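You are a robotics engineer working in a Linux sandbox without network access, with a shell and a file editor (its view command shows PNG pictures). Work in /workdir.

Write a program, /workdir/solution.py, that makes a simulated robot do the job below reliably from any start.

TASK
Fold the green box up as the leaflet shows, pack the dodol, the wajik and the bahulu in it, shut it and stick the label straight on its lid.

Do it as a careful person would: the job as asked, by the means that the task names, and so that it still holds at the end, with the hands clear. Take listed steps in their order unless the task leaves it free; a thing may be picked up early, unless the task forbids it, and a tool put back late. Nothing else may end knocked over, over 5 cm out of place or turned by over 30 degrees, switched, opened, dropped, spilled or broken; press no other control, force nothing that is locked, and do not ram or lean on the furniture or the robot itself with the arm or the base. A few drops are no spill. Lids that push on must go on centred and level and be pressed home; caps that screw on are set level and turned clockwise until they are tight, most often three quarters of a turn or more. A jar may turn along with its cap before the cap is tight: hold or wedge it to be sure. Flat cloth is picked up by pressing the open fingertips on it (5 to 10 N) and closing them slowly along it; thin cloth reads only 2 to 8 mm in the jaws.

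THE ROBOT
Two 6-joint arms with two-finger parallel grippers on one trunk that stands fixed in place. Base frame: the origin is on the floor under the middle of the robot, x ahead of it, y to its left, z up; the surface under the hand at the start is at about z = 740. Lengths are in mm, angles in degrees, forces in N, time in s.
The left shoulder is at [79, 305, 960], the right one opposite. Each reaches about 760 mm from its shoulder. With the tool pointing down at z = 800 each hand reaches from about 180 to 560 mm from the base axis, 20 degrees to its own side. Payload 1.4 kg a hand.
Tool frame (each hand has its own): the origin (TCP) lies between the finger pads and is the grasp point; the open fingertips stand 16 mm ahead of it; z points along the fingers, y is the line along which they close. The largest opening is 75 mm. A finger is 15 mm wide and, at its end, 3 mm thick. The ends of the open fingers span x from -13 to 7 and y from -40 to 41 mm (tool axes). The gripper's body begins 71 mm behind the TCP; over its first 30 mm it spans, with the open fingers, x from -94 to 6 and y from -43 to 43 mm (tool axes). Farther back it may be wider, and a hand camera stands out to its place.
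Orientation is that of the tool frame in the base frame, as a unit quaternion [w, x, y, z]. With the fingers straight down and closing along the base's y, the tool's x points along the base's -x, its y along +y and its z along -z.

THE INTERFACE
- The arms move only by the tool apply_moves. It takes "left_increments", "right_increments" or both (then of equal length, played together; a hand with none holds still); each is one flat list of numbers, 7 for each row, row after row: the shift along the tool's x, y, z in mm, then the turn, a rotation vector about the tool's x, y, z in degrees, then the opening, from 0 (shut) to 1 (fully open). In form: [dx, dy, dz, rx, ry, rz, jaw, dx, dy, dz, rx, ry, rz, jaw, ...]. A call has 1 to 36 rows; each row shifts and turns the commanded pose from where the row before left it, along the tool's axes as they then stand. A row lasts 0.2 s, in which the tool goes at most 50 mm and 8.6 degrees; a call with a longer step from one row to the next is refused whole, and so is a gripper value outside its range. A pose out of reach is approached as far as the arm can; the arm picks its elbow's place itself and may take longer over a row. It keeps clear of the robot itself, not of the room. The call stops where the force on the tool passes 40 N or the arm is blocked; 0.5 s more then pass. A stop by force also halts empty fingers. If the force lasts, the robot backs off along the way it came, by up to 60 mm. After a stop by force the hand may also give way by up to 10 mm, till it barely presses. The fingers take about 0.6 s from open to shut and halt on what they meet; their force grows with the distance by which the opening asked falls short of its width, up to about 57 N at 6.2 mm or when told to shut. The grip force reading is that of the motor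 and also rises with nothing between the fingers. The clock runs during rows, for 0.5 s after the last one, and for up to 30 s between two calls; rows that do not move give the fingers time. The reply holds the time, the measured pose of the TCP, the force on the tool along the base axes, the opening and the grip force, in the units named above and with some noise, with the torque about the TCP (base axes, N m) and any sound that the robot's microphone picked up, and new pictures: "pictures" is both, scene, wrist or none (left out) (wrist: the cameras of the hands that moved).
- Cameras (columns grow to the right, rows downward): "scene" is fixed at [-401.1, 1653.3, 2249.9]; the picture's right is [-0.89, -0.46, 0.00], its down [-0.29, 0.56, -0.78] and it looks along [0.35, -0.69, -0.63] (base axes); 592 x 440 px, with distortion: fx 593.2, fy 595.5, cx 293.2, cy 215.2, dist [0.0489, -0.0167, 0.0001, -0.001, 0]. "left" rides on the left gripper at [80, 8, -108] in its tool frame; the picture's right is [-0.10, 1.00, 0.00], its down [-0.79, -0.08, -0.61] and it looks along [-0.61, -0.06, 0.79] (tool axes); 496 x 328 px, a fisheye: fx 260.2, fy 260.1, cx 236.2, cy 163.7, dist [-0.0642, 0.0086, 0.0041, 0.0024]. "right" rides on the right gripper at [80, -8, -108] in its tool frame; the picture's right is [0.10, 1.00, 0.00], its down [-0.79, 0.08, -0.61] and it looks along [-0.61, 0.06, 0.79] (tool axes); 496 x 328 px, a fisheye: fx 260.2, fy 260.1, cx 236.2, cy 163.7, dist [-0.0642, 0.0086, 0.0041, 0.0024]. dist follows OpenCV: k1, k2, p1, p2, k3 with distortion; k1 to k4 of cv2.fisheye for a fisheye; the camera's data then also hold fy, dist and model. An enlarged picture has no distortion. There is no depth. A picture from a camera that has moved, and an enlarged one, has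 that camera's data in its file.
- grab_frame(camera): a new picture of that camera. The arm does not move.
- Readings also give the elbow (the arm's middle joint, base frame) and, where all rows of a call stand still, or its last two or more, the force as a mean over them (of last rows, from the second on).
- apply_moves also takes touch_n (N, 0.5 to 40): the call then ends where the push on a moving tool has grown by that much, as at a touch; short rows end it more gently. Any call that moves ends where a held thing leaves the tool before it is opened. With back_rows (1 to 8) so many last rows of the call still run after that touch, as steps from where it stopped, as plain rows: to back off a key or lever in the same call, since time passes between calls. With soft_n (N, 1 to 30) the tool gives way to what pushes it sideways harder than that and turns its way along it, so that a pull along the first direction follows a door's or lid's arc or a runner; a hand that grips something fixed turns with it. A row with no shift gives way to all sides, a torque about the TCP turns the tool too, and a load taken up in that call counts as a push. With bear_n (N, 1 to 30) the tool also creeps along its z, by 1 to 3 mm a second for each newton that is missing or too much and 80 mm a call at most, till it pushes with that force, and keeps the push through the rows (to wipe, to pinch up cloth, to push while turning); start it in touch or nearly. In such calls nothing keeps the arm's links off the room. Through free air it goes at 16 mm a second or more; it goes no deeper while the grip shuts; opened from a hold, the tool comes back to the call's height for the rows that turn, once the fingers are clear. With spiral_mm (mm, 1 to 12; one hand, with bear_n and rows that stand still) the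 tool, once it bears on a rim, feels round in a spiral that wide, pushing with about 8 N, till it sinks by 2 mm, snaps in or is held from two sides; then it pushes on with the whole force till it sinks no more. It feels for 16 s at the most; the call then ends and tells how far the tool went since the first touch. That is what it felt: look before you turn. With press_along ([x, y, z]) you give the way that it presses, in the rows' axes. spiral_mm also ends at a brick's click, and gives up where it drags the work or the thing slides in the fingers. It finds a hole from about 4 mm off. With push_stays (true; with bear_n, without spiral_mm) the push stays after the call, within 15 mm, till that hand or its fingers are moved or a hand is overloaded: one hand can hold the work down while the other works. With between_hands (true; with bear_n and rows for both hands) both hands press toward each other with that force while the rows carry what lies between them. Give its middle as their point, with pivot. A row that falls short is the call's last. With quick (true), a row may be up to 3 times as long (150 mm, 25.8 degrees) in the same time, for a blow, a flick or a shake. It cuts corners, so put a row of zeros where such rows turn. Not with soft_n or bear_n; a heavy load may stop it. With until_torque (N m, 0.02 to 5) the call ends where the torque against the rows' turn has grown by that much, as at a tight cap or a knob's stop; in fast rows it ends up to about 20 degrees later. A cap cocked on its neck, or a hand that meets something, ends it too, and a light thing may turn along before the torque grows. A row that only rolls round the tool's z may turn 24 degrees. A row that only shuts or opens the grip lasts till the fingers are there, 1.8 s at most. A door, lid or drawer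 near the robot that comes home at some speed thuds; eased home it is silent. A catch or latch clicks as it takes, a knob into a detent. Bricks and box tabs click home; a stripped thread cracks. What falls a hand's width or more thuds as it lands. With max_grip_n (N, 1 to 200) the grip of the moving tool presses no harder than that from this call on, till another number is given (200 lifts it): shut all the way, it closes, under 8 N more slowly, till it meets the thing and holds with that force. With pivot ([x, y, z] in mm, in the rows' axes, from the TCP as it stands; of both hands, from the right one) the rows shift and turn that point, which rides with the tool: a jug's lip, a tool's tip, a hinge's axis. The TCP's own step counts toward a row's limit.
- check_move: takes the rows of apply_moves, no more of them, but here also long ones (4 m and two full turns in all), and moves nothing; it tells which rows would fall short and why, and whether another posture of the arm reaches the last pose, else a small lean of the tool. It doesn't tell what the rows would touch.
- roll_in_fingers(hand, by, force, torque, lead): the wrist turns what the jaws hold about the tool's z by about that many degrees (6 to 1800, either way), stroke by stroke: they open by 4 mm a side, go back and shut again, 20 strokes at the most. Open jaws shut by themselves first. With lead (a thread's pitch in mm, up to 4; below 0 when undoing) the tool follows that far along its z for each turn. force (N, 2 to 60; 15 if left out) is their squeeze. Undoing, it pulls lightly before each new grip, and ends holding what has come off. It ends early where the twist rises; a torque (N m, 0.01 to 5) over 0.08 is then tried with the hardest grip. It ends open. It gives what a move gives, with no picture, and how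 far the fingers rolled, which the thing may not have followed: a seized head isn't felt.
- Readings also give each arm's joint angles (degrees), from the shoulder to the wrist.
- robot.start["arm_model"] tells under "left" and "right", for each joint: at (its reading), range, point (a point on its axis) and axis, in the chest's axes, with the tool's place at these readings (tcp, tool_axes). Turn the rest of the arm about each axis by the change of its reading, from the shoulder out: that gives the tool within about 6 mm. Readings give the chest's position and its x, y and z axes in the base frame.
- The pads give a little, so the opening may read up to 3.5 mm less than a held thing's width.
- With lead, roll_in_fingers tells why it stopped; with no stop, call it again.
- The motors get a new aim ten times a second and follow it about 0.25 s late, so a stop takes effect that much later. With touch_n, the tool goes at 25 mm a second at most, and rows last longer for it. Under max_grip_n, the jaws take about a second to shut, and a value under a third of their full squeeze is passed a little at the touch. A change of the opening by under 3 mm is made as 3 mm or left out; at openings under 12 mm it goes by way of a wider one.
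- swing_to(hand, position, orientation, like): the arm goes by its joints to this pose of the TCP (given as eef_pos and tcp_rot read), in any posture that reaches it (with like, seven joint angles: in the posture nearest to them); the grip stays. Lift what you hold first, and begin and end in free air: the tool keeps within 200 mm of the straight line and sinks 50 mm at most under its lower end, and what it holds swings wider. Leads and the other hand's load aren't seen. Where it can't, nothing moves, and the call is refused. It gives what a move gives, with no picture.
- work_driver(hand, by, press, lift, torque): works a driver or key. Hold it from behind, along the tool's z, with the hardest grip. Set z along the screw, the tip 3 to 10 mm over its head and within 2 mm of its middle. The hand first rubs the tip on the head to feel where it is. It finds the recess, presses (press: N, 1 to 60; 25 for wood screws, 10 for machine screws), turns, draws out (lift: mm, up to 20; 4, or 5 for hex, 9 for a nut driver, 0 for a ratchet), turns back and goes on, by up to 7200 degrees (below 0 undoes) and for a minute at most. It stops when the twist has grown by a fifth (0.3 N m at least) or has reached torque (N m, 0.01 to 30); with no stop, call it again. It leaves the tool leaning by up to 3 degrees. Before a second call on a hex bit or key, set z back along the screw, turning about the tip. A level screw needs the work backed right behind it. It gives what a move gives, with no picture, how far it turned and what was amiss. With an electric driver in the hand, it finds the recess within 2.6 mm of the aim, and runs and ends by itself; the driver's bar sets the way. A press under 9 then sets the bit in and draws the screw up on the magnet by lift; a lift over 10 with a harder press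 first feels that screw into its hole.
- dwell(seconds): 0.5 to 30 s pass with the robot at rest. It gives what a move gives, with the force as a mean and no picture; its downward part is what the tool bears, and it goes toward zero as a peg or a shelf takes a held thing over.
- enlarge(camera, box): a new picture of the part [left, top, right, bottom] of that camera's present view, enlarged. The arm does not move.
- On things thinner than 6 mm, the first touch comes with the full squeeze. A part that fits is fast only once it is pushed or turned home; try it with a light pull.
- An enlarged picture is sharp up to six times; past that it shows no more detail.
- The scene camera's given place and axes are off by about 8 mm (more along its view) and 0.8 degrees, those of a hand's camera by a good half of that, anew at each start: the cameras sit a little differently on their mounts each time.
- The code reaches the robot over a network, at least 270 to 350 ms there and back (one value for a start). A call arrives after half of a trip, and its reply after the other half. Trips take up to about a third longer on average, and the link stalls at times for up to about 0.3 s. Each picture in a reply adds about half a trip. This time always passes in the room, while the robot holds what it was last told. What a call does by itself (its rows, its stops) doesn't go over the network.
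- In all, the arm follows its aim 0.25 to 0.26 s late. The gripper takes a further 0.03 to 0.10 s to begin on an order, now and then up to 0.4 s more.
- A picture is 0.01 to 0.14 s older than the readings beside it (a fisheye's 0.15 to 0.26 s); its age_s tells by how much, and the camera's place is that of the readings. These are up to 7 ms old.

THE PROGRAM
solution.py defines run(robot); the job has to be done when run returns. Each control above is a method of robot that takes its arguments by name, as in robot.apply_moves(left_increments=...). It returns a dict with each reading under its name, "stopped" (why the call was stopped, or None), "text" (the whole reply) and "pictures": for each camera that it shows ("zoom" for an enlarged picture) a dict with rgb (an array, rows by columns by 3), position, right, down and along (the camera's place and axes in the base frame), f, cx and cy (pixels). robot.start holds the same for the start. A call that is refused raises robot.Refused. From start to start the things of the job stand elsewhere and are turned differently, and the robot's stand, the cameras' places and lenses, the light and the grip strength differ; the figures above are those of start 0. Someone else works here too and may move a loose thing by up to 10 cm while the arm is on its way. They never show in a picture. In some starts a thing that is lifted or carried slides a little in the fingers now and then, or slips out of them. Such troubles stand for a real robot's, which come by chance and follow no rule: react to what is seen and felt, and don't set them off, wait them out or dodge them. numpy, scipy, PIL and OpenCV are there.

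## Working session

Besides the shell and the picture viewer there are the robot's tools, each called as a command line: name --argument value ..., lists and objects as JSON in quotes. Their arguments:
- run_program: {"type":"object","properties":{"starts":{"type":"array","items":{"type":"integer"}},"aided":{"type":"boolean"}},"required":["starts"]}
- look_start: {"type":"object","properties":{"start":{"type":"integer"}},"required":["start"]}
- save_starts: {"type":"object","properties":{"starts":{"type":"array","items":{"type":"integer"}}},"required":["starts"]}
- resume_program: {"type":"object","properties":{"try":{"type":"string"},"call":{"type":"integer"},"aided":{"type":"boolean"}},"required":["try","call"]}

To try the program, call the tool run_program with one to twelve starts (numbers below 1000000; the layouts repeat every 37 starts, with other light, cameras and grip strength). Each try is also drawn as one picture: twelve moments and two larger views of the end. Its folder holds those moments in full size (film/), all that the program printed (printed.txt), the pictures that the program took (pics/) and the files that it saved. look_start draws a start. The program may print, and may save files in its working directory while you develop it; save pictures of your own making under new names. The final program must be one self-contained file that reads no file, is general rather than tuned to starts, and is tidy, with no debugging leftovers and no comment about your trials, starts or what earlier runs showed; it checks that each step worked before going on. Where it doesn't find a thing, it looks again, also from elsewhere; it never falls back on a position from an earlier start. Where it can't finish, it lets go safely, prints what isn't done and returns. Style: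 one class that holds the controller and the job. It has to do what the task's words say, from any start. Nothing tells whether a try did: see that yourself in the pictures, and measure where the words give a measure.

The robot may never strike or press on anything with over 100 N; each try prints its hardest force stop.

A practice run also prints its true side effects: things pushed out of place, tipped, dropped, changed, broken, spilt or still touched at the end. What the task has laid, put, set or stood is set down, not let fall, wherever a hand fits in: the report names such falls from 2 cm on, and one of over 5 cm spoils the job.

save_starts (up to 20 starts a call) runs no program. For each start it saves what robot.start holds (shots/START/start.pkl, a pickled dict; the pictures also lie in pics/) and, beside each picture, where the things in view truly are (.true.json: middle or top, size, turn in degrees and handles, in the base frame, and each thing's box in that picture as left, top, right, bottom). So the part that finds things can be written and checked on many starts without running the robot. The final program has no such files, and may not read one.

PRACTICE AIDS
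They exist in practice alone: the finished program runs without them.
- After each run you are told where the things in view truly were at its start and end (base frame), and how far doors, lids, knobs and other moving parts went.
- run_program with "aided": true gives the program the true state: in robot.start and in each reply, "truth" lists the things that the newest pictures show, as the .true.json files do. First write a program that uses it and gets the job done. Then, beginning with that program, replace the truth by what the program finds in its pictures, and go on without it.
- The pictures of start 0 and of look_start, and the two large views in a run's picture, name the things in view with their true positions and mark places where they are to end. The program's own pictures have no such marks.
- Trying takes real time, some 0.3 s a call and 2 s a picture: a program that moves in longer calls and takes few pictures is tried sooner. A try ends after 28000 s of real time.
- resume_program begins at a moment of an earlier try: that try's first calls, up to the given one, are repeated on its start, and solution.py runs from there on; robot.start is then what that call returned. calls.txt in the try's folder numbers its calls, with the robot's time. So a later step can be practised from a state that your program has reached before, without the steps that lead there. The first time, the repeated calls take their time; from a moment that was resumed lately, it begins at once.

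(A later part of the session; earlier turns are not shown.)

```bash
cd /workdir; ls runs/028_start13 | head -50; grep -E 'TEXT|SOUND|ANCHOR|SNAG' runs/028_start*/out.txt | cut -c1-220 | head -60
```

```text
calls.txt
ck0_call40.pkl
ck10_call129.pkl
ck11_call140.pkl
ck12_call147.pkl
ck13_call159.pkl
ck14_call172.pkl
ck15_call184.pkl
ck16_call195.pkl
ck17_call209.pkl
ck18_call219.pkl
ck19_call234.pkl
ck1_call40.pkl
ck20_call258.pkl
ck21_call278.pkl
ck2_call50.pkl
ck3_call60.pkl
ck4_call70.pkl
ck5_call80.pkl
ck6_call92.pkl
ck7_call99.pkl
ck8_call109.pkl
ck9_call119.pkl
film
film.png
log.pkl
out.txt
pics
printed.txt
solution.py
z0227.png
z0232.png
z0240.png
z0243.png
z0245.png
z0255.png
z0264.png
z0266.png
z0268.png
runs/028_start0/out.txt:SNAG the box is not as it was
runs/028_start13/out.txt:SNAG the arm stopped: left hand out of reach, approached as far as the arm canrow 1 (row 1: the arm can't take that pose from this posture; short by 0.0 mm and 4.0 degrees)
runs/028_start13/out.txt:   ANCHOR left False [-0.   0.4  0.1  1.8  0.9  0.9] 1.3999999999999773
runs/028_start15/out.txt:SNAG the box is not as it was
runs/028_start2/out.txt:SNAG the arm stopped: stopped in row 3 (right hand): the force on the tool passed its limit at 42 N (the readings are from after the stop); the commanded pose is now the measured one
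runs/028_start21/out.txt:SNAG the arm stopped: stopped in row 3 (left hand): the force on the tool passed its limit at 40 N (the readings are from after the stop); the commanded pose is now the measured one
runs/028_start21/out.txt:SNAG the arm stopped: stopped in row 9 (right hand): the force on the tool passed its limit at 40 N (the readings are from after the stop); the commanded pose is now the measured one
runs/028_start21/out.txt:SNAG the flap is not in the fingers
runs/028_start24/out.txt:SNAG the arm stopped: left hand out of reach, approached as far as the arm canrow 32 (row 32: the arm would meet the other arm; short by 7.0 mm and 1.0 degrees)
runs/028_start24/out.txt:   ANCHOR left False [-0.3 -0.1  0.1  0.1  0.1  0.2] 2.6999999999999886
runs/028_start24/out.txt:   ANCHOR right False [-0.   0.1 -0.1  0.2  0.3  0.6] 1.1000000000000227
runs/028_start24/out.txt:SNAG no step can be done with the box where it is
runs/028_start24/out.txt:SNAG no step can be done with the box where it is
runs/028_start24/out.txt:SNAG no step can be done with the box where it is
runs/028_start24/out.txt:SNAG no step can be done with the box where it is
runs/028_start24/out.txt:SNAG no step can be done with the box where it is
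runs/028_start24/out.txt:SNAG no step can be done with the box where it is
runs/028_start24/out.txt:SNAG no step can be done with the box where it is
runs/028_start24/out.txt:SNAG no step can be done with the box where it is
runs/028_start24/out.txt:SNAG no step can be done with the box where it is
runs/028_start24/out.txt:SNAG no step can be done with the box where it is
runs/028_start24/out.txt:SNAG no step can be done with the box where it is
runs/028_start24/out.txt:SNAG no step can be done with the box where it is
runs/028_start24/out.txt:SNAG no step can be done with the box where it is
runs/028_start24/out.txt:SNAG no step can be done with the box where it is
runs/028_start24/out.txt:SNAG no step can be done with the box where it is
runs/028_start24/out.txt:SNAG no step can be done with the box where it is
runs/028_start24/out.txt:SNAG no step can be done with the box where it is
runs/028_start24/out.txt:SNAG no step can be done with the box where it is
runs/028_start24/out.txt:SNAG no step can be done with the box where it is
runs/028_start24/out.txt:SNAG no step can be done with the box where it is
runs/028_start24/out.txt:SNAG no step can be done with the box where it is
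runs/028_start24/out.txt:SNAG no step can be done with the box where it is
runs/028_start24/out.txt:SNAG no step can be done with the box where it is
runs/028_start24/out.txt:SNAG no step can be done with the box where it is
runs/028_start24/out.txt:SNAG no step can be done with the box where it is
runs/028_start24/out.txt:SNAG no step can be done with the box where it is
runs/028_start24/out.txt:SNAG no step can be done with the box where it is
runs/028_start24/out.txt:SNAG no step can be done with the box where it is
runs/028_start24/out.txt:SNAG no step can be done with the box where it is
runs/028_start24/out.txt:SNAG no step can be done with the box where it is
runs/028_start24/out.txt:SNAG no step can be done with the box where it is
runs/028_start24/out.txt:SNAG no step can be done with the box where it is
runs/028_start24/out.txt:SNAG no step can be done with the box where it is
runs/028_start24/out.txt:SNAG no step can be done with the box where it is
runs/028_start24/out.txt:SNAG no step can be done with the box where it is
runs/028_start24/out.txt:SNAG no step can be done with the box where it is
runs/028_start24/out.txt:SNAG no step can be done with the box where it is
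runs/028_start24/out.txt:SNAG no step can be done with the box where it is
runs/028_start24/out.txt:SNAG no step can be done with the box where it is
runs/028_start24/out.txt:SNAG no step can be done with the box where it is
runs/028_start24/out.txt:SNAG no step can be done with the box where it is
runs/028_start24/out.txt:SNAG no step can be done with the box where it is
runs/028_start24/out.txt:SNAG no step can be done with the box where it is
runs/028_start24/out.txt:SNAG no step can be done with the box where it is
runs/028_start24/out.txt:SNAG no step can be done with the box where it is
runs/028_start24/out.txt:SNAG no step can be done with the box where it is
runs/028_start24/out.txt:SNAG no step can be done with the box where it is
runs/028_start24/out.txt:SNAG no step can be done with the box where it is
runs/028_start24/out.txt:SNAG no step can be done with the box where it is
```

```bash
cd /workdir; cat src/40_fold.py
```

```text
    # ---------------------------------------------------------------- folding

    @staticmethod
    def set_by(rest, angle, seconds=0):
        """Where a crease rests after it has been held at an angle."""
        slack = YIELD * np.exp(-seconds / CREEP)
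        return min(rest, SET_SHARE * (angle + slack)) if angle < -slack else max(rest, SET_SHARE * (angle - slack))

    def moment(self, name, angle, rest=None):
        """The moment (N mm) that holds a crease at an angle."""
        return CREASE * self.panels[name].length * (angle - self.set_by(self.angles[name] if rest is None else rest, angle))

    def flap_angle(self, name):
        return self.angles[name] + (self.angles[name.replace("inner", "top")] if "inner" in name else 0)

    @staticmethod
    def flap_at(name, angle):
        """The crease angles that turn a flap. An inner wall turns about two creases."""
        top = angle ** 3 / 180 ** 2 / 2
        return {name: angle - top, name.replace("inner", "top"): top} if "inner" in name else {name: angle}

    def ears(self, name):
        return [child for child, panel in self.panels.items() if panel.parent == name and "ear" in child]

    def kin(self, name):
        """The panels that fingers may touch when they take a flap."""
        return [name, self.panels[name].parent, *(ear for ear in self.ears(name) if self.angles[ear] < 20)]

    def lever_step(self, name, top):
        """One finger presses on a flat flap's crease, the other takes its edge, and the hand tips it up."""
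        panel, (length, spots) = self.panels[name], FLAPS[name]
        spot, flip, lean = choices(spots, (1, -1), (0, 8, -8))
        crease, x = panel.hinge + panel.axis * spot[:, None] + Z * HALF_CARD, panel.axis * flip[:, None]
        turns = aimed(-Z * cos(lean[:, None]) + x * sin(lean[:, None]), x)
        outward = np.sign(turns[:, :, 1] @ panel.way)
        rest = max(self.flap_angle(name), 0)
        depth = length * sin(rest)

        def on(angle, along, up=0, jaw=None, share=1.0, **more):
            heel = along * (np.exp(1j * np.radians(angle)) if along > 0 else 1)
            span = length * np.exp(1j * np.radians(angle)) - heel
            jaw = jaw or np.sqrt(abs(span) ** 2 - depth ** 2)
            tilt = np.degrees(np.angle(span) - np.arcsin(depth / abs(span))) - 3
            at = np.c_[-6.3 * np.sign(lean), -outward * jaw / 2, 0 * lean]
            goal = placed(spin(panel.axis, tilt) @ turns, crease + panel.way * heel.real + Z * (heel.imag + up), at)
            return to(goal, jaw=jaw, at=at * (1, share, 1), angles={name: angle}, **more)

        start, share = length * cos(rest) + 6.5 - OPEN, self.random.uniform(0.5, 0.75)
        lift = [on(rest + top * t, min(start + 2.5, -3) * (1 - t)) for t in np.linspace(0, 1, 7)[1:]]
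        step = self.step(
            "lever " + name, self.lever, abs(lean) / 1.5, self.kin(name),
            above=[on(rest, start, 50, OPEN)], near=[on(rest, start, 9, OPEN)],
            press=[on(rest, start, 0, OPEN, 0.2, force=-3 * Z, rows=2), to(rows=2),
                   on(rest, start, 0, OPEN, share, force=-LEVER_PRESS * Z, rows=2), on(rest, start + 2.5, share=share, rows=4)],
            lift=lift, leave=[on(rest + top, -6, 0, OPEN, force=0 * Z, rows=2), on(rest + top / 2, -8, 8, OPEN), on(rest + 8, start, 60, OPEN)])
        step.phases["lift"] = [dict(way, jaw=0) for way in [dict(step.phases["press"][-1], rows=2), *lift]]
        step.seconds = 8
        step.after, step.disturbs = {name: self.set_by(rest, rest + top, step.seconds)}, self.ears(name)
        return step

    def lever(self, job):
        self.begin(job)
        self.play(job, "near")
        self.settle(job.hand)
        self.play(job, "press", max_grip_n=200)
        self.play(job, "lift", max_grip_n=self.random.uniform(9, 12.5))
        self.wait(job.step.seconds)
        self.play(job, "leave", max_grip_n=200)

    def pinch_ways(self, name, spots, leans, angle=90.0, depth=30.0, held=False):
        """Waypoints that close a hand on a raised flap and stand it at an angle; the grip on it; the costs."""
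        panel, rest = self.panels[name], self.flap_angle(name)
        length = FLAPS[name][0]
        spot, flip, lean = choices(spots, (1, -1), leans)
        x = panel.axis * flip[:, None]
        turns = aimed(-panel.way * cos(lean[:, None]) + x * sin(lean[:, None]), x)
        outward = -np.sign(turns[:, 2, 1])
        frame = self.folded(self.flap_at(name, angle))[name]

        def at_edge(a, deep, jaw, clear=0, **more):
            edge = carry(self.folded(self.flap_at(name, a))[name], panel.hinge + panel.way * length + panel.axis * spot[:, None])
            at = np.c_[-6.3 * np.sign(lean), outward * (jaw / 2 - clear), 0 * lean]
            goal = placed(frame[:3, :3] @ turns, edge - frame[:3, :3] @ panel.way * deep, at)
            low = 2 - goal[:, 2, 3] + abs(goal[:, 2, 1]) * jaw / 2 + abs(goal[:, 2, 0]) * 6.3
            return to(goal @ shift(np.outer(np.maximum(low, 0) / goal[:, 2, 2].clip(max=-0.3), Z)), jaw=jaw,
                      angles=self.flap_at(name, a), **more)

        if rest < angle - 22:
            depth = min(depth, length * sin(rest))
            stages = np.linspace(rest, angle, 2 + int((angle - rest) / 11))
            spans = depth / np.tan(np.radians(stages + 90 - angle))
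            wide = min(spans[0] + 28, OPEN)
            ways = [at_edge(rest, deep, wide, 12) for deep in (-22, depth)]
            ways += [at_edge(a, depth, np.clip(span + 4, 14, wide - 8), -1.5, force=-PINCH_PRESS * Z, rows=2) for a, span in zip(stages, spans)]
        else:
            slant = depth * np.tan(np.radians(min(rest - angle, 55)))
            ways = [at_edge(rest, deep, 36 + abs(slant), 18 + max(slant, 0)) for deep in (-22, depth)]
        ways += [to(rows=2), at_edge(angle, depth, 0, rows=3), to(force=-PINCH_PRESS * Z * (not held), rows=2)]
        return ways, inv(frame) @ ways[-2]["goal"], abs(lean) / 5 + abs(angle - 90) / 8

    def pinch(self, job):
        h, thick = job.hand, 5 + 8 * ("outer" in job.step.title)
        self.play(job, "pinch", max_grip_n=200)
        for _ in range(2):
            if self.width(h) > thick:
                self.await_jaws(h)
            if self.width(h) > thick:
                self.move({h: to(jaw=self.width(h) + 8, rows=3)})
                self.settle(h, times=1)
                self.move({h: to(jaw=0, rows=5)})
        if not 0.8 < self.width(h) < thick + 3:
            raise Snag("the flap is not in the fingers")
        planned = self.arms[job.hand].goal
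        off = self.where(job.hand)[:3, 3] - planned[:3, 3]
        job.place, job.slip = shift(off * (1, 1, 0)) @ job.place, shift(planned[2, :3] * off[2])

    def letting_go(self, name, grip, angles):
        frame = self.folded(angles)[name]
        along = frame[:3, :3] @ self.panels[name].way
        return [to(frame @ grip, jaw=0, angles=angles, force=0 * Z), to(jaw=34, rows=2), to(shift(along * 55) @ frame @ grip)]

    def fold_step(self, name, peak, seconds, angle):
        """A hand pinches a raised flap and bends it over, against the table."""
        ways, grip, costs = self.pinch_ways(name, FLAPS[name][1], (0, 15, -15, 30, -30, 42, -42), angle)
        rest = self.set_by(self.flap_angle(name), peak - 15 * ("inner" in name), seconds)

        def at(a):
            angles = self.flap_at(name, a)
            frame = self.folded(angles)[name]
            moment = self.moment(name, angles[name]) * (a > rest)
            hinge = carry(inv(grip), self.panels[name].hinge + self.panels[name].axis * (grip[:, :3, 3] @ self.panels[name].axis)[:, None, None])
            lever = (inv(frame @ grip)[:, :3, :3] @ self.panels[name].way) * -moment / PINCH_PRESS
            return to(frame @ grip, jaw=0, angles=angles, force=-PINCH_PRESS * Z, at=hinge[:, 0] + lever)

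        loose = max(min(angle, rest + 35), rest)
        step = self.step(
            f"fold {name} from {angle} to {peak}", self.fold, costs, self.kin(name), above=ways[:1], pinch=ways[1:],
            over=[at(a) for a in np.linspace(angle, peak, 2 + int((peak - angle) / 14))[1:]],
            back=[at(a) for a in np.linspace(peak, loose, 2 + int((peak - loose) / 20))[1:]],
            leave=self.letting_go(name, grip, self.flap_at(name, loose)))
        step.seconds, step.after = seconds, self.flap_at(name, rest)
        step.disturbs = self.ears(name)
        return step

    def fold(self, job):
        self.begin(job)
        self.pinch(job)
        self.play(job, "over")
        if job.step.seconds:
            self.settle(job.hand, times=1, within=4)
            self.wait(job.step.seconds)
        self.play(job, "back")
        self.play(job, "leave")

    def handles(self):
        """Grips on the standing flaps, by which the box can be slid."""
        steps, flat = [], self.angles["back"] < 70
        for name, cost in (("front", 0), *((h + " inner", 12 * flat) for h in HANDS), ("tuck", 24)):
            rest = self.flap_angle(name)
            if rest < 13 or self.folded()[self.panels[name].line[-2 - ("inner" in name)]][2, 2] < cos(12):
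                continue
            for angle in (56, 64) if rest < 30 or cost else (90, 70) if rest < 70 else (90,):
                ways, grip, costs = self.pinch_ways(name, FLAPS[name][1], (0, 17, -17, 32, -32), angle)
                steps.append(self.step("slide by " + name, self.slide, costs + cost + 14 * (rest < 30), self.kin(name), above=ways[:1],
                                       pinch=ways[1:], leave=self.letting_go(name, grip, self.flap_at(name, angle))))
                steps[-1].after = self.flap_at(name, self.set_by(rest, angle, 6))
        return steps + [self.wall_handle(side) for side in HANDS if self.flap_angle(side + " inner") > 170]

    def wall_handle(self, side, press=PINCH_PRESS):
        y, flip, lean = choices((0, -14, -28), (1, -1), (0, 17, -17, 32, -32))
        x = Y * flip[:, None]
        goals = pose(aimed(-Z * cos(lean[:, None]) + x * sin(lean[:, None]), x), np.c_[0 * y - 95 * SIDE[side], y, 0 * y + 42])
        return self.step(f"slide by {side} outer", self.slide, abs(lean) / 5 + abs(y) / 12, self.side_wall(side),
                         above=[to(shift(0, 0, 48) @ goals, jaw=36)],
                         pinch=[to(goals, force=-press * Z * (press > PINCH_PRESS)), to(rows=2), to(jaw=0, rows=3), to(force=-press * Z, rows=2)],
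                         leave=[to(force=0 * Z), to(jaw=34, rows=2), to(shift(0, 0, 55) @ goals)])

    def steadied(self, step, side):
        """Has the other hand hold the box by the far side wall during a step, if that wall stands."""
        if self.flap_angle(OTHER[side] + " inner") > 165:
            step.holders, step.hold = self.wall_handle(OTHER[side], PINCH_HOLD), PINCH_HOLD
        return step

    def side_wall(self, side):
        return [name for name in self.panels if side in name and "wing" not in name]

    def against(self, name, angles, turns, points):
        """Poses in which shut fingers lie against the outer face of a panel, and how far they had to give way."""
        panel, frame = self.panels[name], self.folded(angles)[name]
        goals = pose(turns, carry(frame, points))
        balls, radii = carry(inv(frame) @ goals, self.fingers[:, :3]), self.fingers[:, 3]
        inside = (balls[..., :2] @ panel.normals.T < panel.limits + radii[:, None]).all(-1)
        depth = np.where(inside, balls[..., 2] + radii, 0).max(-1)
        goals = shift(-frame[:3, 2] * depth[:, None]) @ goals
        goals[:, 2, 3] = np.maximum(goals[:, 2, 3], 8)
        return goals, depth

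    def push_step(self, name, peak, seconds):
        """Shut fingers push a standing flap over, while the other hand holds the box."""
        panel, rest = self.panels[name], self.angles[name]
        if "ear" in name:
            radius, spots = 40, (82 * np.sign(panel.outline[0, 1]) * panel.axis[1],)
        else:
            radius, spots = FLAPS[name][0] - 16, FLAPS[name][1]
        turns, tilts = uprights((14, 28, 40, 50))
        k, spot, follow = choices(range(len(turns)), spots, (0, 0.4, 0.8) if "ear" in name else (0,))
        axis = self.folded()[name][:3, :3] @ panel.axis
        points = (panel.hinge + panel.way * radius + panel.axis * spot[:, None]) * (1, 1, 0)
        after = self.set_by(rest, peak, seconds)
        depths = []

        def at(a, clear=0, up=0, share=None):
            angles = {name: a, "back": self.angles["back"] + 6 * cos(a) * (panel.parent == "back" and share is None and not clear)}
            goals, depth = self.against(name, angles, spin(axis, follow * (a - peak)) @ turns[k], points)
            normal = self.folded(angles)[name][:3, 2]
            depths.append(depth)
            force = self.moment(name, a) if share is None else self.moment(name, peak) * share
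            return to(shift(-unit(normal * (1, 1, 0.01)) * clear) @ goals @ shift(0, 0, -up), jaw=0, angles=angles, force=normal * force / radius)

        start, angles = [at(rest, 18, 55), at(rest, 14)], np.linspace(rest, peak, 10)
        over = [at(a) for a in angles]
        step = self.step(
            "push " + name, self.push, tilts[k] / 5 + np.max(depths, 0) / 3, (name,), True, above=start[:1],
            over=start[1:] + over,
            leave=[at(after + (peak - after) * t, share=t) for t in (0.66, 0.33, 0)] + [at(after - 4, 8, share=0), at(after - 4, 8, 65, 0)])
        step.holds, step.after = dict(over=seconds), {name: after}
        step.disturbs = [panel.parent, name.split()[0] + " wing"] if "ear" in name else ()
        return step

    def back_step(self, meet):
        """Shut fingers push the back wall over from behind. Until they meet it at an angle, the hand brushes the lid along."""
        panel, rest, peak = self.panels["back"], self.angles["back"], 146
        turns, tilts = uprights((14, 26, 38))
        k, spot = choices(range(len(turns)), (0, 32, -32, 60, -60, 80, -80))
        points = panel.hinge * Y + 48 * Y + X * spot[:, None]
        after, meet = self.set_by(rest, peak, WALL_TIME), max(meet, rest)

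        def at(a, share):
            angles = {"back": a, "lid": self.angles["lid"] + max(a - 115, 0) / 6}
            force = self.folded(angles)["back"][:3, 2] * self.moment("back", peak) * share / 30
            return to(self.against("back", angles, turns[k], points)[0], jaw=0, angles=angles, force=force)

        first = at(meet, 0)["goal"]
        balls, radii = self.hand_balls("left", first, 0), self.radii[:len(self.hand)]
        behind = np.minimum(balls[..., 2] / np.tan(np.radians(rest)), 168 * cos(rest) + 58 * max(cos(rest + self.angles["tuck"]), 0))
        clear = shift(np.outer((FLOOR_Y + behind + (radii + 14) / sin(rest) - balls[..., 1]).max(1), Y)) @ first
        above = to(shift(0, 45 * cos(rest), 45) @ clear, jaw=0, force=0 * Z)
        step = self.step(
            "push back", self.push, tilts[k] / 8 + abs(spot) / 30, ("back", "lid"), True, above=[above],
            over=[to(clear)] + [at(a, (a - 55) / (peak - 55)) for a in np.linspace(meet, peak, 5)],
            leave=[at(a, (a - after) / (peak - after)) for a in np.linspace(peak, meet, 3)[1:]]
            + [to(clear, force=0 * Z, angles={}), dict(above, angles={})])
        step.holds, step.after, step.disturbs = dict(over=WALL_TIME), {"back": after}, ["lid", *self.ears("back")]
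        step.hold = 18.0
        return step

    def push(self, job):
        self.begin(job)
        self.hold(job)
        self.bend(job)

    def linked(self, name, grip, angles, rests, press=0.0):
        """A waypoint for a hand that holds a panel and bends the parallel creases that lead to it."""
        frames, axis = self.folded(angles), self.panels[name].axis
        rests.update({k: self.set_by(rest, angles[k]) for k, rest in rests.items()})
        hinges = np.array([carry(frames[k], self.panels[k].hinge) for k in rests])
        moments = np.array([self.moment(k, angles[k], rest) for k, rest in rests.items()])
        levers, goal = np.cross(axis, hinges[-1] - hinges), frames[name] @ grip
        force = np.linalg.solve(levers.T @ levers + 150 * np.eye(3), levers.T @ (moments - moments[-1]) - 150 * press * Z)
        point = hinges[-1] + np.cross(force, axis) * moments[-1] / max(force @ force, 4) + axis * (goal[:, :3, 3] @ axis)[:, None]
        return to(goal, jaw=0, angles=angles, force=force, at=carry(inv(goal), point[:, None])[:, 0])

    def lift_step(self, slope, peak, last):
        """A hand takes the tuck and draws lid and back wall up by it, like one taut strut."""
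        back, lid = self.angles["back"], self.angles["lid"]
        slope = max(slope, back + lid + self.angles["tuck"] - 10)
        ways, grip, costs = self.pinch_ways("tuck", (0, 28, -28, 52, -52), (0, 14, -14, 28, -28, 40, -40), slope - back - lid, 34, True)

        def at(a, pull):
            angles = {"back": a, "lid": lid + (a - back) / 11 * (pull > 1)}
            angles["tuck"] = np.interp(a, (back, back + 45, peak), (slope, slope + 14, last)) - a - angles["lid"]
            frame = self.folded(angles)["lid"][:3, :3]
            force = frame @ (0, pull * min(a / 60, 1), self.moment("back", a) / 200 * (pull > 1) + 0.2)
            return to(self.folded(angles)["tuck"] @ grip, jaw=0, angles=angles, force=force)

        rest = self.set_by(back, peak)
        leave = [at(a, 1) for a in np.linspace(peak, rest + 8, 4)[1:]]
        step = self.step("lift the lid", self.bend_by_pinch, costs, ("tuck",), True, above=ways[:1], pinch=ways[1:],
                         over=[at(a, 2.5) for a in np.linspace(back, peak, 10)[1:]],
                         leave=leave + self.letting_go("tuck", grip, leave[-1]["angles"]))
        step.holds, step.after, step.disturbs = dict(over=0), {"back": rest - 12}, ["lid", "tuck", *self.ears("back")]
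        return step

    def bend_by_pinch(self, job):
        self.begin(job)
        self.hold(job)
        self.pinch(job)
        self.bend(job)

    def raise_step(self, side, slope):
        """A hand pinches an inner wall and stands its outer wall up."""
        name, outer = side + " inner", side + " outer"
        ways, grip, costs = self.pinch_ways(name, (0, 22, -22), (0, 15, -15, 28, -28, 40, -40))
        fold = self.flap_angle(name)

        def at(a, top):
            return {outer: a, **self.flap_at(name, top - a)}

        rests = {k: self.angles[k] for k in (outer, name)}
        over = [self.linked(name, grip, at(92 * t, 90 + (slope - 90) * t), rests, PINCH_PRESS) for t in np.linspace(0, 1, 8)[1:]]
        rest = self.set_by(0, 92, 4)
        step = self.step(
            "raise " + side, self.bend_by_pinch, costs + (120 - slope) / 3, (name,), True, above=ways[:1], pinch=ways[1:],
            over=over, leave=self.letting_go(name, grip, at(rest + 4, min(rest + fold, slope))))
        step.holds, step.after = dict(over=4), {outer: rest}
        return self.steadied(step, side)

    def roll_step(self, side, deep):
        """One finger rolls the inner wall in, the other backs the outer wall, and both squeeze the tabs home."""
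        name, outer = side + " inner", side + " outer"
        panel, fold, start = self.panels[name], self.flap_angle(name), self.angles[outer]
        spot, flip, lean, tilt = choices((0, 9, 18), (1, -1), (0, 14, -14, 24, -24, 34, -34), (25, 15))
        spot = -spot * panel.axis[1]
        x = panel.axis * flip[:, None]
        turns = aimed(-Z * cos(lean[:, None]) + x * sin(lean[:, None]), x)
        inward = -np.sign(turns[:, :, 1] @ panel.way)

        def at(a, bent, radius, jaw, share, force, clear=0, up=0, **more):
            angles = {outer: a, **self.flap_at(name, bent)}
            frame = self.folded(angles)[name]
            point = carry(frame, (panel.hinge + panel.way * radius + panel.axis * spot[:, None]) * (1, 1, 0))
            tip = np.c_[-6.3 * np.sign(lean), inward * (jaw / 2 + 2.7 * (a + bent < 170)), 0 * lean]
            goal = placed(spin(panel.axis, -tilt * share) @ turns, point + panel.way * clear + Z * up, tip)
            return to(goal, jaw=jaw, angles=angles, at=tip, force=frame[:3, 2] * force * 0.4 * (1 if jaw > 50 else Z), **more)

        step = self.step(
            "roll " + side, self.roll, abs(lean) / 4 + abs(spot) / 7 + (25 - tilt) / 3, self.side_wall(side), True,
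            above=[at(start, fold, 38, 66, 1, 0, 14, 45)],
            over=[at(start, fold, 38, 66, 1, 0, 14), at((start + 80) / 2, fold + 8, 38, 66, 1, 1.5), at(80, max(fold + 16, 60), 38, 66, 1, 2.5),
                  at(85, max(fold + 20, 80), 38, 66, 1, 4), at(88, 100, 38, 66, 1, 5)],
            down=[at(90, 104, 38, 46, 1, 5, rows=3), at(90, 120, 38, 43, 0.6, 5, rows=2), at(90, 136, 40, 37, 0.3, 5, rows=2),
                  at(90, 152, 40, 28, 0, 5, rows=2), at(90, 166, (40 + deep) / 2, 20, 0, 4, rows=2), at(90, 174, deep, 14, 0, 2, rows=2)],
            squeeze=[at(90, 180, deep, 10, 0, 0), to(jaw=0, force=-4 * Z, rows=4)],
            leave=[to(jaw=30, force=0 * Z, rows=2), at(90, 180, deep, 30, 0, 0, -10, 75)])
        step.after = {outer: 90, **self.flap_at(name, 180)}
        step.mishaps = [{outer: a, side + " top": top, name: 92} for a, top in ((57, 12), (75, 30))]
        return self.steadied(step, side)

    def roll(self, job):
        self.begin(job)
        self.hold(job)
        for phase in ("over", "down", "squeeze", "leave"):
            self.play(job, phase, max_grip_n=200)
        self.end(job)

    def flap_steps(self, name, enough, peak=0, seconds=0):
        """The steps, each with its rank, that bring a flap nearer to standing."""
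        angle = self.flap_angle(name)
        if angle > enough:
            return []
        if angle < 13:
            return [(rank, self.lever_step, name, top) for rank, top in ((2, 48), (4, 38), (12, 28))]
        if angle < 38:
            return [(rank, self.fold_step, name, top, seconds * (top == peak), start)
                    for rank, start, top in ((0, 56, peak), (0.5, 56, 95), (2, 66, peak), (2.5, 66, 100), (9, 84, 95))]
        return [(0, self.fold_step, name, peak, seconds, start) for start in (90, 72)] + [(1, self.push_step, name, peak, seconds)]

    def side_steps(self, side):
        """The steps, each with its rank, that bring a side wall on once its ears are in."""
        if self.angles[side + " outer"] > 40:
            return [(rank, self.roll_step, side, deep) for rank, deep in ((0, 48), (1, 36)) if self.flap_angle(side + " inner") < 170]
        return self.flap_steps(side + " inner", 35, 112) or [(0, self.raise_step, side, slope) for slope in (120, 100)]

    def folding_steps(self):
        """The steps that can come next, each with its rank. There are none once the tray stands."""
        a, steps = self.angles, []
        flat = [side for side in HANDS if a[side + " outer"] < 20]
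        if a["back"] < 13:
            steps = [step for name in ("left inner", "right inner", "tuck") for step in self.flap_steps(name, 13)]
            steps += self.flap_steps("front", 78, 142, WALL_TIME)
        if len(flat) == 2:
            if not steps and a["back"] < 32:
                steps = [(0, self.lift_step, 56, 120, 116), (1, self.lift_step, 56, 113, 104), (3, self.lift_step, 64, 113, 104)]
            if not steps and a["back"] < 74 and max(a[ear] for ear in self.ears("back")) < 25:
                steps = [(0, self.back_step, 104), (3, self.back_step, 117)]
            if not steps and max(a[ear] for ear in self.ears("front")) < 25:
                steps = self.flap_steps("front", 76, 142, WALL_TIME)
        ears = [[f"{side} {end} ear" for end in ("back", "front") if a[f"{side} {end} ear"] < 57] for side in flat]
        steps = steps or [(rank, self.push_step, names[0], peak, 10) for names in ears if names for rank, peak in ((0, 126), (1, 112))]
        begun = [side for side in HANDS if 35 < self.flap_angle(side + " inner") < 170 and side not in flat]
        steps = steps or [step for side in begun or HANDS for step in self.side_steps(side)]
        return [(rank, make(*args)) for rank, make, *args in steps]

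    def advance(self, steps, move=False):
        """Does the best of some steps that can be done. Where there is no good one, or if told to, it moves the box."""
        ranked = sorted(((rank + 3 * self.failures.get(step.title, 0), step) for rank, step in steps), key=lambda s: s[0])

        def first(steps):
            return next(filter(None, (self.arrange(step, self.box) for step in steps if not move)), None)

        safe = self.box_room(self.box[None])[0, -2:].min() > -20
        job = (safe and first(step for rank, step in ranked if rank < 10) or self.shift_for([step for rank, step in steps if rank < 10])
               or first(step for rank, step in ranked))
        if not job:
            raise Snag("no step can be done with the box where it is")
        before = dict(self.angles)
        try:
            job.step.run(job)
        except Snag as snag:
            self.recover(snag)
        self.inspect(job.hand, job.step.after, job.step.disturbs, job.step.mishaps)
        if hasattr(job, "way"):
            self.failures = {}
        elif all(abs(self.angles[name] - before[name]) < 3 for name in job.step.after):
            self.failures[job.step.title] = self.failures.get(job.step.title, 0) + 1

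    def fold_tray(self):
        steps = self.folding_steps()
        if steps:
            self.advance(steps)
        return not steps
```

```bash
cd /workdir; grep -E 'TEXT|SOUND' runs/028_start*/out.txt | cut -c1-220 | head -20; cat ex/x2.py; cat blk.py
```

```text
import glob
def _begin(s, job):
    c = vars(s).setdefault('count', {}); key = job.step.title
    if key.split()[0] in ('roll', 'raise', 'shut', 'lift', 'bend', 'push'): c[key] = c.get(key, 0) + (1 if key[:4] in 'roll shut' else .4)
    g = job.step.goals[job.index, 0]
    say(f"=== {job.step.title} by {job.hand} t={s.reply['t']} cost {job.cost:.0f} along {g[:3, 2] * 10} box {s.box_places[-1]}", 'to %s' % np.r_[job.way[-1, :2, 3], heading(job.way[-1])] if hasattr(job, 'way') else ''); Packer.begin(s, job)
def _play(s, job, phase, **o):
    Packer.play(s, job, phase, **o); s.state(phase, job.hand, *([job.holder.hand] if job.holding else []))
    if re.search(SNAP, job.step.title + ':' + phase): zoom(s, s.where(job.hand)[:3, 3], job.step.title + ':' + phase)
def zoom(s, point, tag='', half=46):
    if SIM(s): return
    c = s.robot.start['pictures']['scene']; u, v = np.clip(project(c, carry(inv(camera_pose(c)), point)), 50, (540, 390))
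    r = s.robot.enlarge(camera='scene', box=[int(u - half), int(v - half * .75), int(u + half), int(v + half * .75)])
    im = cv2.resize(r['pictures']['zoom']['rgb'][..., ::-1], (400, 300), interpolation=cv2.INTER_AREA); cv2.putText(im, f'{s.robot.n} {tag}', (4, 14), 0, .45, (0, 255, 255), 1); cv2.imwrite(f'z{s.robot.n:04d}.png', im)
Dev.begin, Dev.play = _begin, _play
SNAP = '^(roll|raise|bend|peel|lay|shut).*:(over|down|squeeze|leave|on|off|tuck|home)'
def _recover(s, e): say('SNAG', e); Packer.recover(s, e)
Dev.recover = _recover
def print(*a): pass
def SIM(p): return 'err' in vars(p.robot.r)
def _fit_mount(p, view):
    if not SIM(p): return Packer.fit_mount(p, view)
    h = view.hand; a = p.arms[h]
    a.mean[12:18] = a.learnt[12:18] = p.robot.r.err[h][12:18] + p.random.normal(0, 1, 6) * np.repeat((.08, .5), 3); a.weight[12:18, 12:18] = np.diag(np.repeat((.1, .6), 3) ** -2.)
Dev.fit_mount = _fit_mount
def true_pose_of(p, name, z=TABLE):
    t = p.robot.truth[name]; return vars(p).get('offset', np.eye(4)) @ planar(*t['centre'][:2], t['yaw'], z)
def report_things(p):
    for name, (far, place) in [*p.things.items(), *((k, (0, p.box @ v)) for k, v in p.packed.items())]:
        key = {'feeder': 'label feeder'}.get(name, name)
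        if key in p.robot.truth:
            d = inv(true_pose_of(p, key)) @ place; say(f'   thing {name} far {far:.0f} at {place[:2, 3]} {heading(place):.0f} off {d[:2, 3]} {wrap(2 * heading(d)) / 2:.1f}')
def start_up(p):
    p.get_bearings(); t = p.robot.truth['green box']; p.offset = p.box @ inv(planar(*t['centre'][:2], t['yaw']))
    say('edge', p.table_edge, 'offset', p.offset[:2, 3], heading(p.offset), 't', p.reply['t']); report_things(p)
def checkpoint(p, k):
    if SIM(p):
        v, p.views = p.views, []; log = p.robot.r.__dict__.pop('log', None)
        pickle.dump((p.__dict__ | dict(robot=None), p.robot.r, p.robot.n), open(f'ck{k}.pkl', 'wb')); p.views = v; p.robot.r.log = log
    else: pickle.dump((p.__dict__ | dict(robot=None, views=[]), p.robot.start, p.robot.truth, p.robot.n), open(f'ck{k}_call{p.robot.n}.pkl', 'wb')); p.dump()
def true_place(s):
    M = true_pose_of(s, 'green box'); return np.r_[M[:2, 3], heading(M)]
def TN(n): return 'green box ' + {'front': 'front wall', 'back': 'back wall', 'tuck': 'tuck flap'}.get(n, n.replace('inner', 'inner wall').replace('outer', 'outer wall').replace('top', 'wall top').replace('wing', 'lid wing'))
def _inspect(s, h, after, *more):
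    s.robot.lately = set(); ok = Packer.inspect(s, h, after, *more); off = wrap(s.box_places[-1] - true_place(s))
    fresh = [n for n in list(s.panels)[1:] if TN(n) in s.robot.lately]
    bad = {n: (round(s.angles[n]), round(s.now(n))) for n in fresh if 'top' not in n and abs(s.flap_angle(n) - s.now(n) - (s.now(n.replace('inner', 'top')) if 'inner' in n else 0)) > 9 + 5 * ('wing' in n or 'ear' in n)}
    if norm(off * (1, 1, 3)) > 12 and 'green box' in s.robot.lately: bad['place'] = off
    if bad or not ok: say('   INSPECT', ok, bad)
    if bad and CHEAT:
        s.angles.update({n: s.now(n) for n in fresh}); s.unsure = dict.fromkeys(s.unsure, 2.)
        if 'place' in bad: s.box_places.append(true_place(s)); s.adjust(); s.touched = True; s.look(h)
    return ok
CHEAT = True
def _anchor(s, h):
    a = s.read_pose(h); t = s.reply['t']; Packer.anchor(s, h); say('   ANCHOR', h, s.arms[h].adrift, six(inv(a) @ s.read_pose(h)), s.reply['t'] - t)
Dev.anchor = _anchor
def _roll(s, job):
    s.begin(job); s.hold(job); h = job.hand; clicks = vars(s.robot).get('clicks', 0)
    for phase in ('over', 'down', 'squeeze'): s.play(job, phase, max_grip_n=200)
    goal, side = s.arms[h].goal, job.step.title.split()[1]
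    hinge, axis = carry(job.place, s.panels[side + ' outer'].hinge), job.place[:3, :3] @ s.panels[side + ' outer'].axis
    def probe(tag, ways, **o):
        if vars(s.robot).get('clicks', 0) == clicks:
            s.move({h: ways}, 8, **o); s.state(tag, h)
    if not SIM(s) or 1:
        probe('still', to(rows=25))
        probe('again', [to(jaw=16, rows=4), to(jaw=0, rows=6)])
        probe('light', [to(jaw=16, rows=4), to(jaw=0, rows=8)], max_grip_n=14)
        probe('pushed', [to(force=-24 * Z, rows=4), to(rows=6)])
        probe('hard', [to(rows=6)], max_grip_n=200)
        probe('out', [to(swing(hinge, axis, -10.) @ goal, force=-10 * Z, rows=4), to(rows=3)])
        probe('in', [to(swing(hinge, axis, 7.) @ goal, rows=5), to(rows=3)])
        probe('top', [to(goal, force=0 * Z, jaw=16, rows=4), to(shift(0, 0, 22) @ goal, rows=3), to(jaw=0, rows=6)])
    s.play(job, 'leave', max_grip_n=200); s.end(job)
Dev.roll = _roll
Dev.inspect = _inspect
def _persist(s, lack, one_try, tries):
    def f():
        s.k = vars(s).get('k', 0) + 1; checkpoint(s, s.k); say(f'steps {s.k} {lack}')
        if s.reply['t'] > LIMIT or s.k > STEPS or max([0, *vars(s).get('count', {}).values()]) > REPEAT: raise Over
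        try: return one_try()
        except (Snag, Over): raise
        except Exception: say(traceback.format_exc()); s.errors = vars(s).get('errors', 0) + 1; raise Snag('error') if s.errors < 3 else Over
    Packer.persist(s, lack, f, tries)
Dev.persist = _persist
def stages(p):
    p.persist('fold', p.fold_tray, 75); say('TRAY DONE')
    for name in SWEETS: p.persist(name, lambda: p.pack(name), 12); report_things(p)
    p.persist('shut', p.shut_lid, 20); p.persist('label', p.stick_label, 5); say('ALL DONE')
def experiment(p, first=0):
    if not first: start_up(p); checkpoint(p, 0)
    try: stages(p)
    except (Over, Snag) as e: say('END', repr(e))
    p.state('end')
LIMIT, STEPS, REPEAT = 1700, 99, 1.9
import sys,re
# blk.py run 'title regex' 'keep regex' [max]
t=open(sys.argv[1]+'/out.txt').read(); n=0
for b in re.split(r'(?m)^(?==== )',t)[1:]:
    if not re.search(sys.argv[2],b.split('\n')[0]): continue
    n+=1
    if len(sys.argv)>4 and n>int(sys.argv[4]): break
    for l in b.split('\n'):
        if l.startswith(('steps','SNAG')) or not l.strip(): continue
        if 'look' in l and not ('NEW' in l or 'NONE' in l): continue
        if 'look' in l: l=re.sub(r' (lt|rt|li|ri)=\S+','',l); l=re.sub(r'hits.*place','',l)
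        else: l=re.sub(r' (?!t=)([a-z]+)=[-0-9.]+',lambda m:m[0] if re.fullmatch(sys.argv[3],m[1]) else '',l)
        l=re.sub(r'(?<=\d)\.\d?(?=[ \]])','',l) if '|' in l or 'look' in l or '===' in l else l
        print(' '.join(l.replace('the commanded pose is now the measured one','').replace('[ ','[').split())[:200])
```

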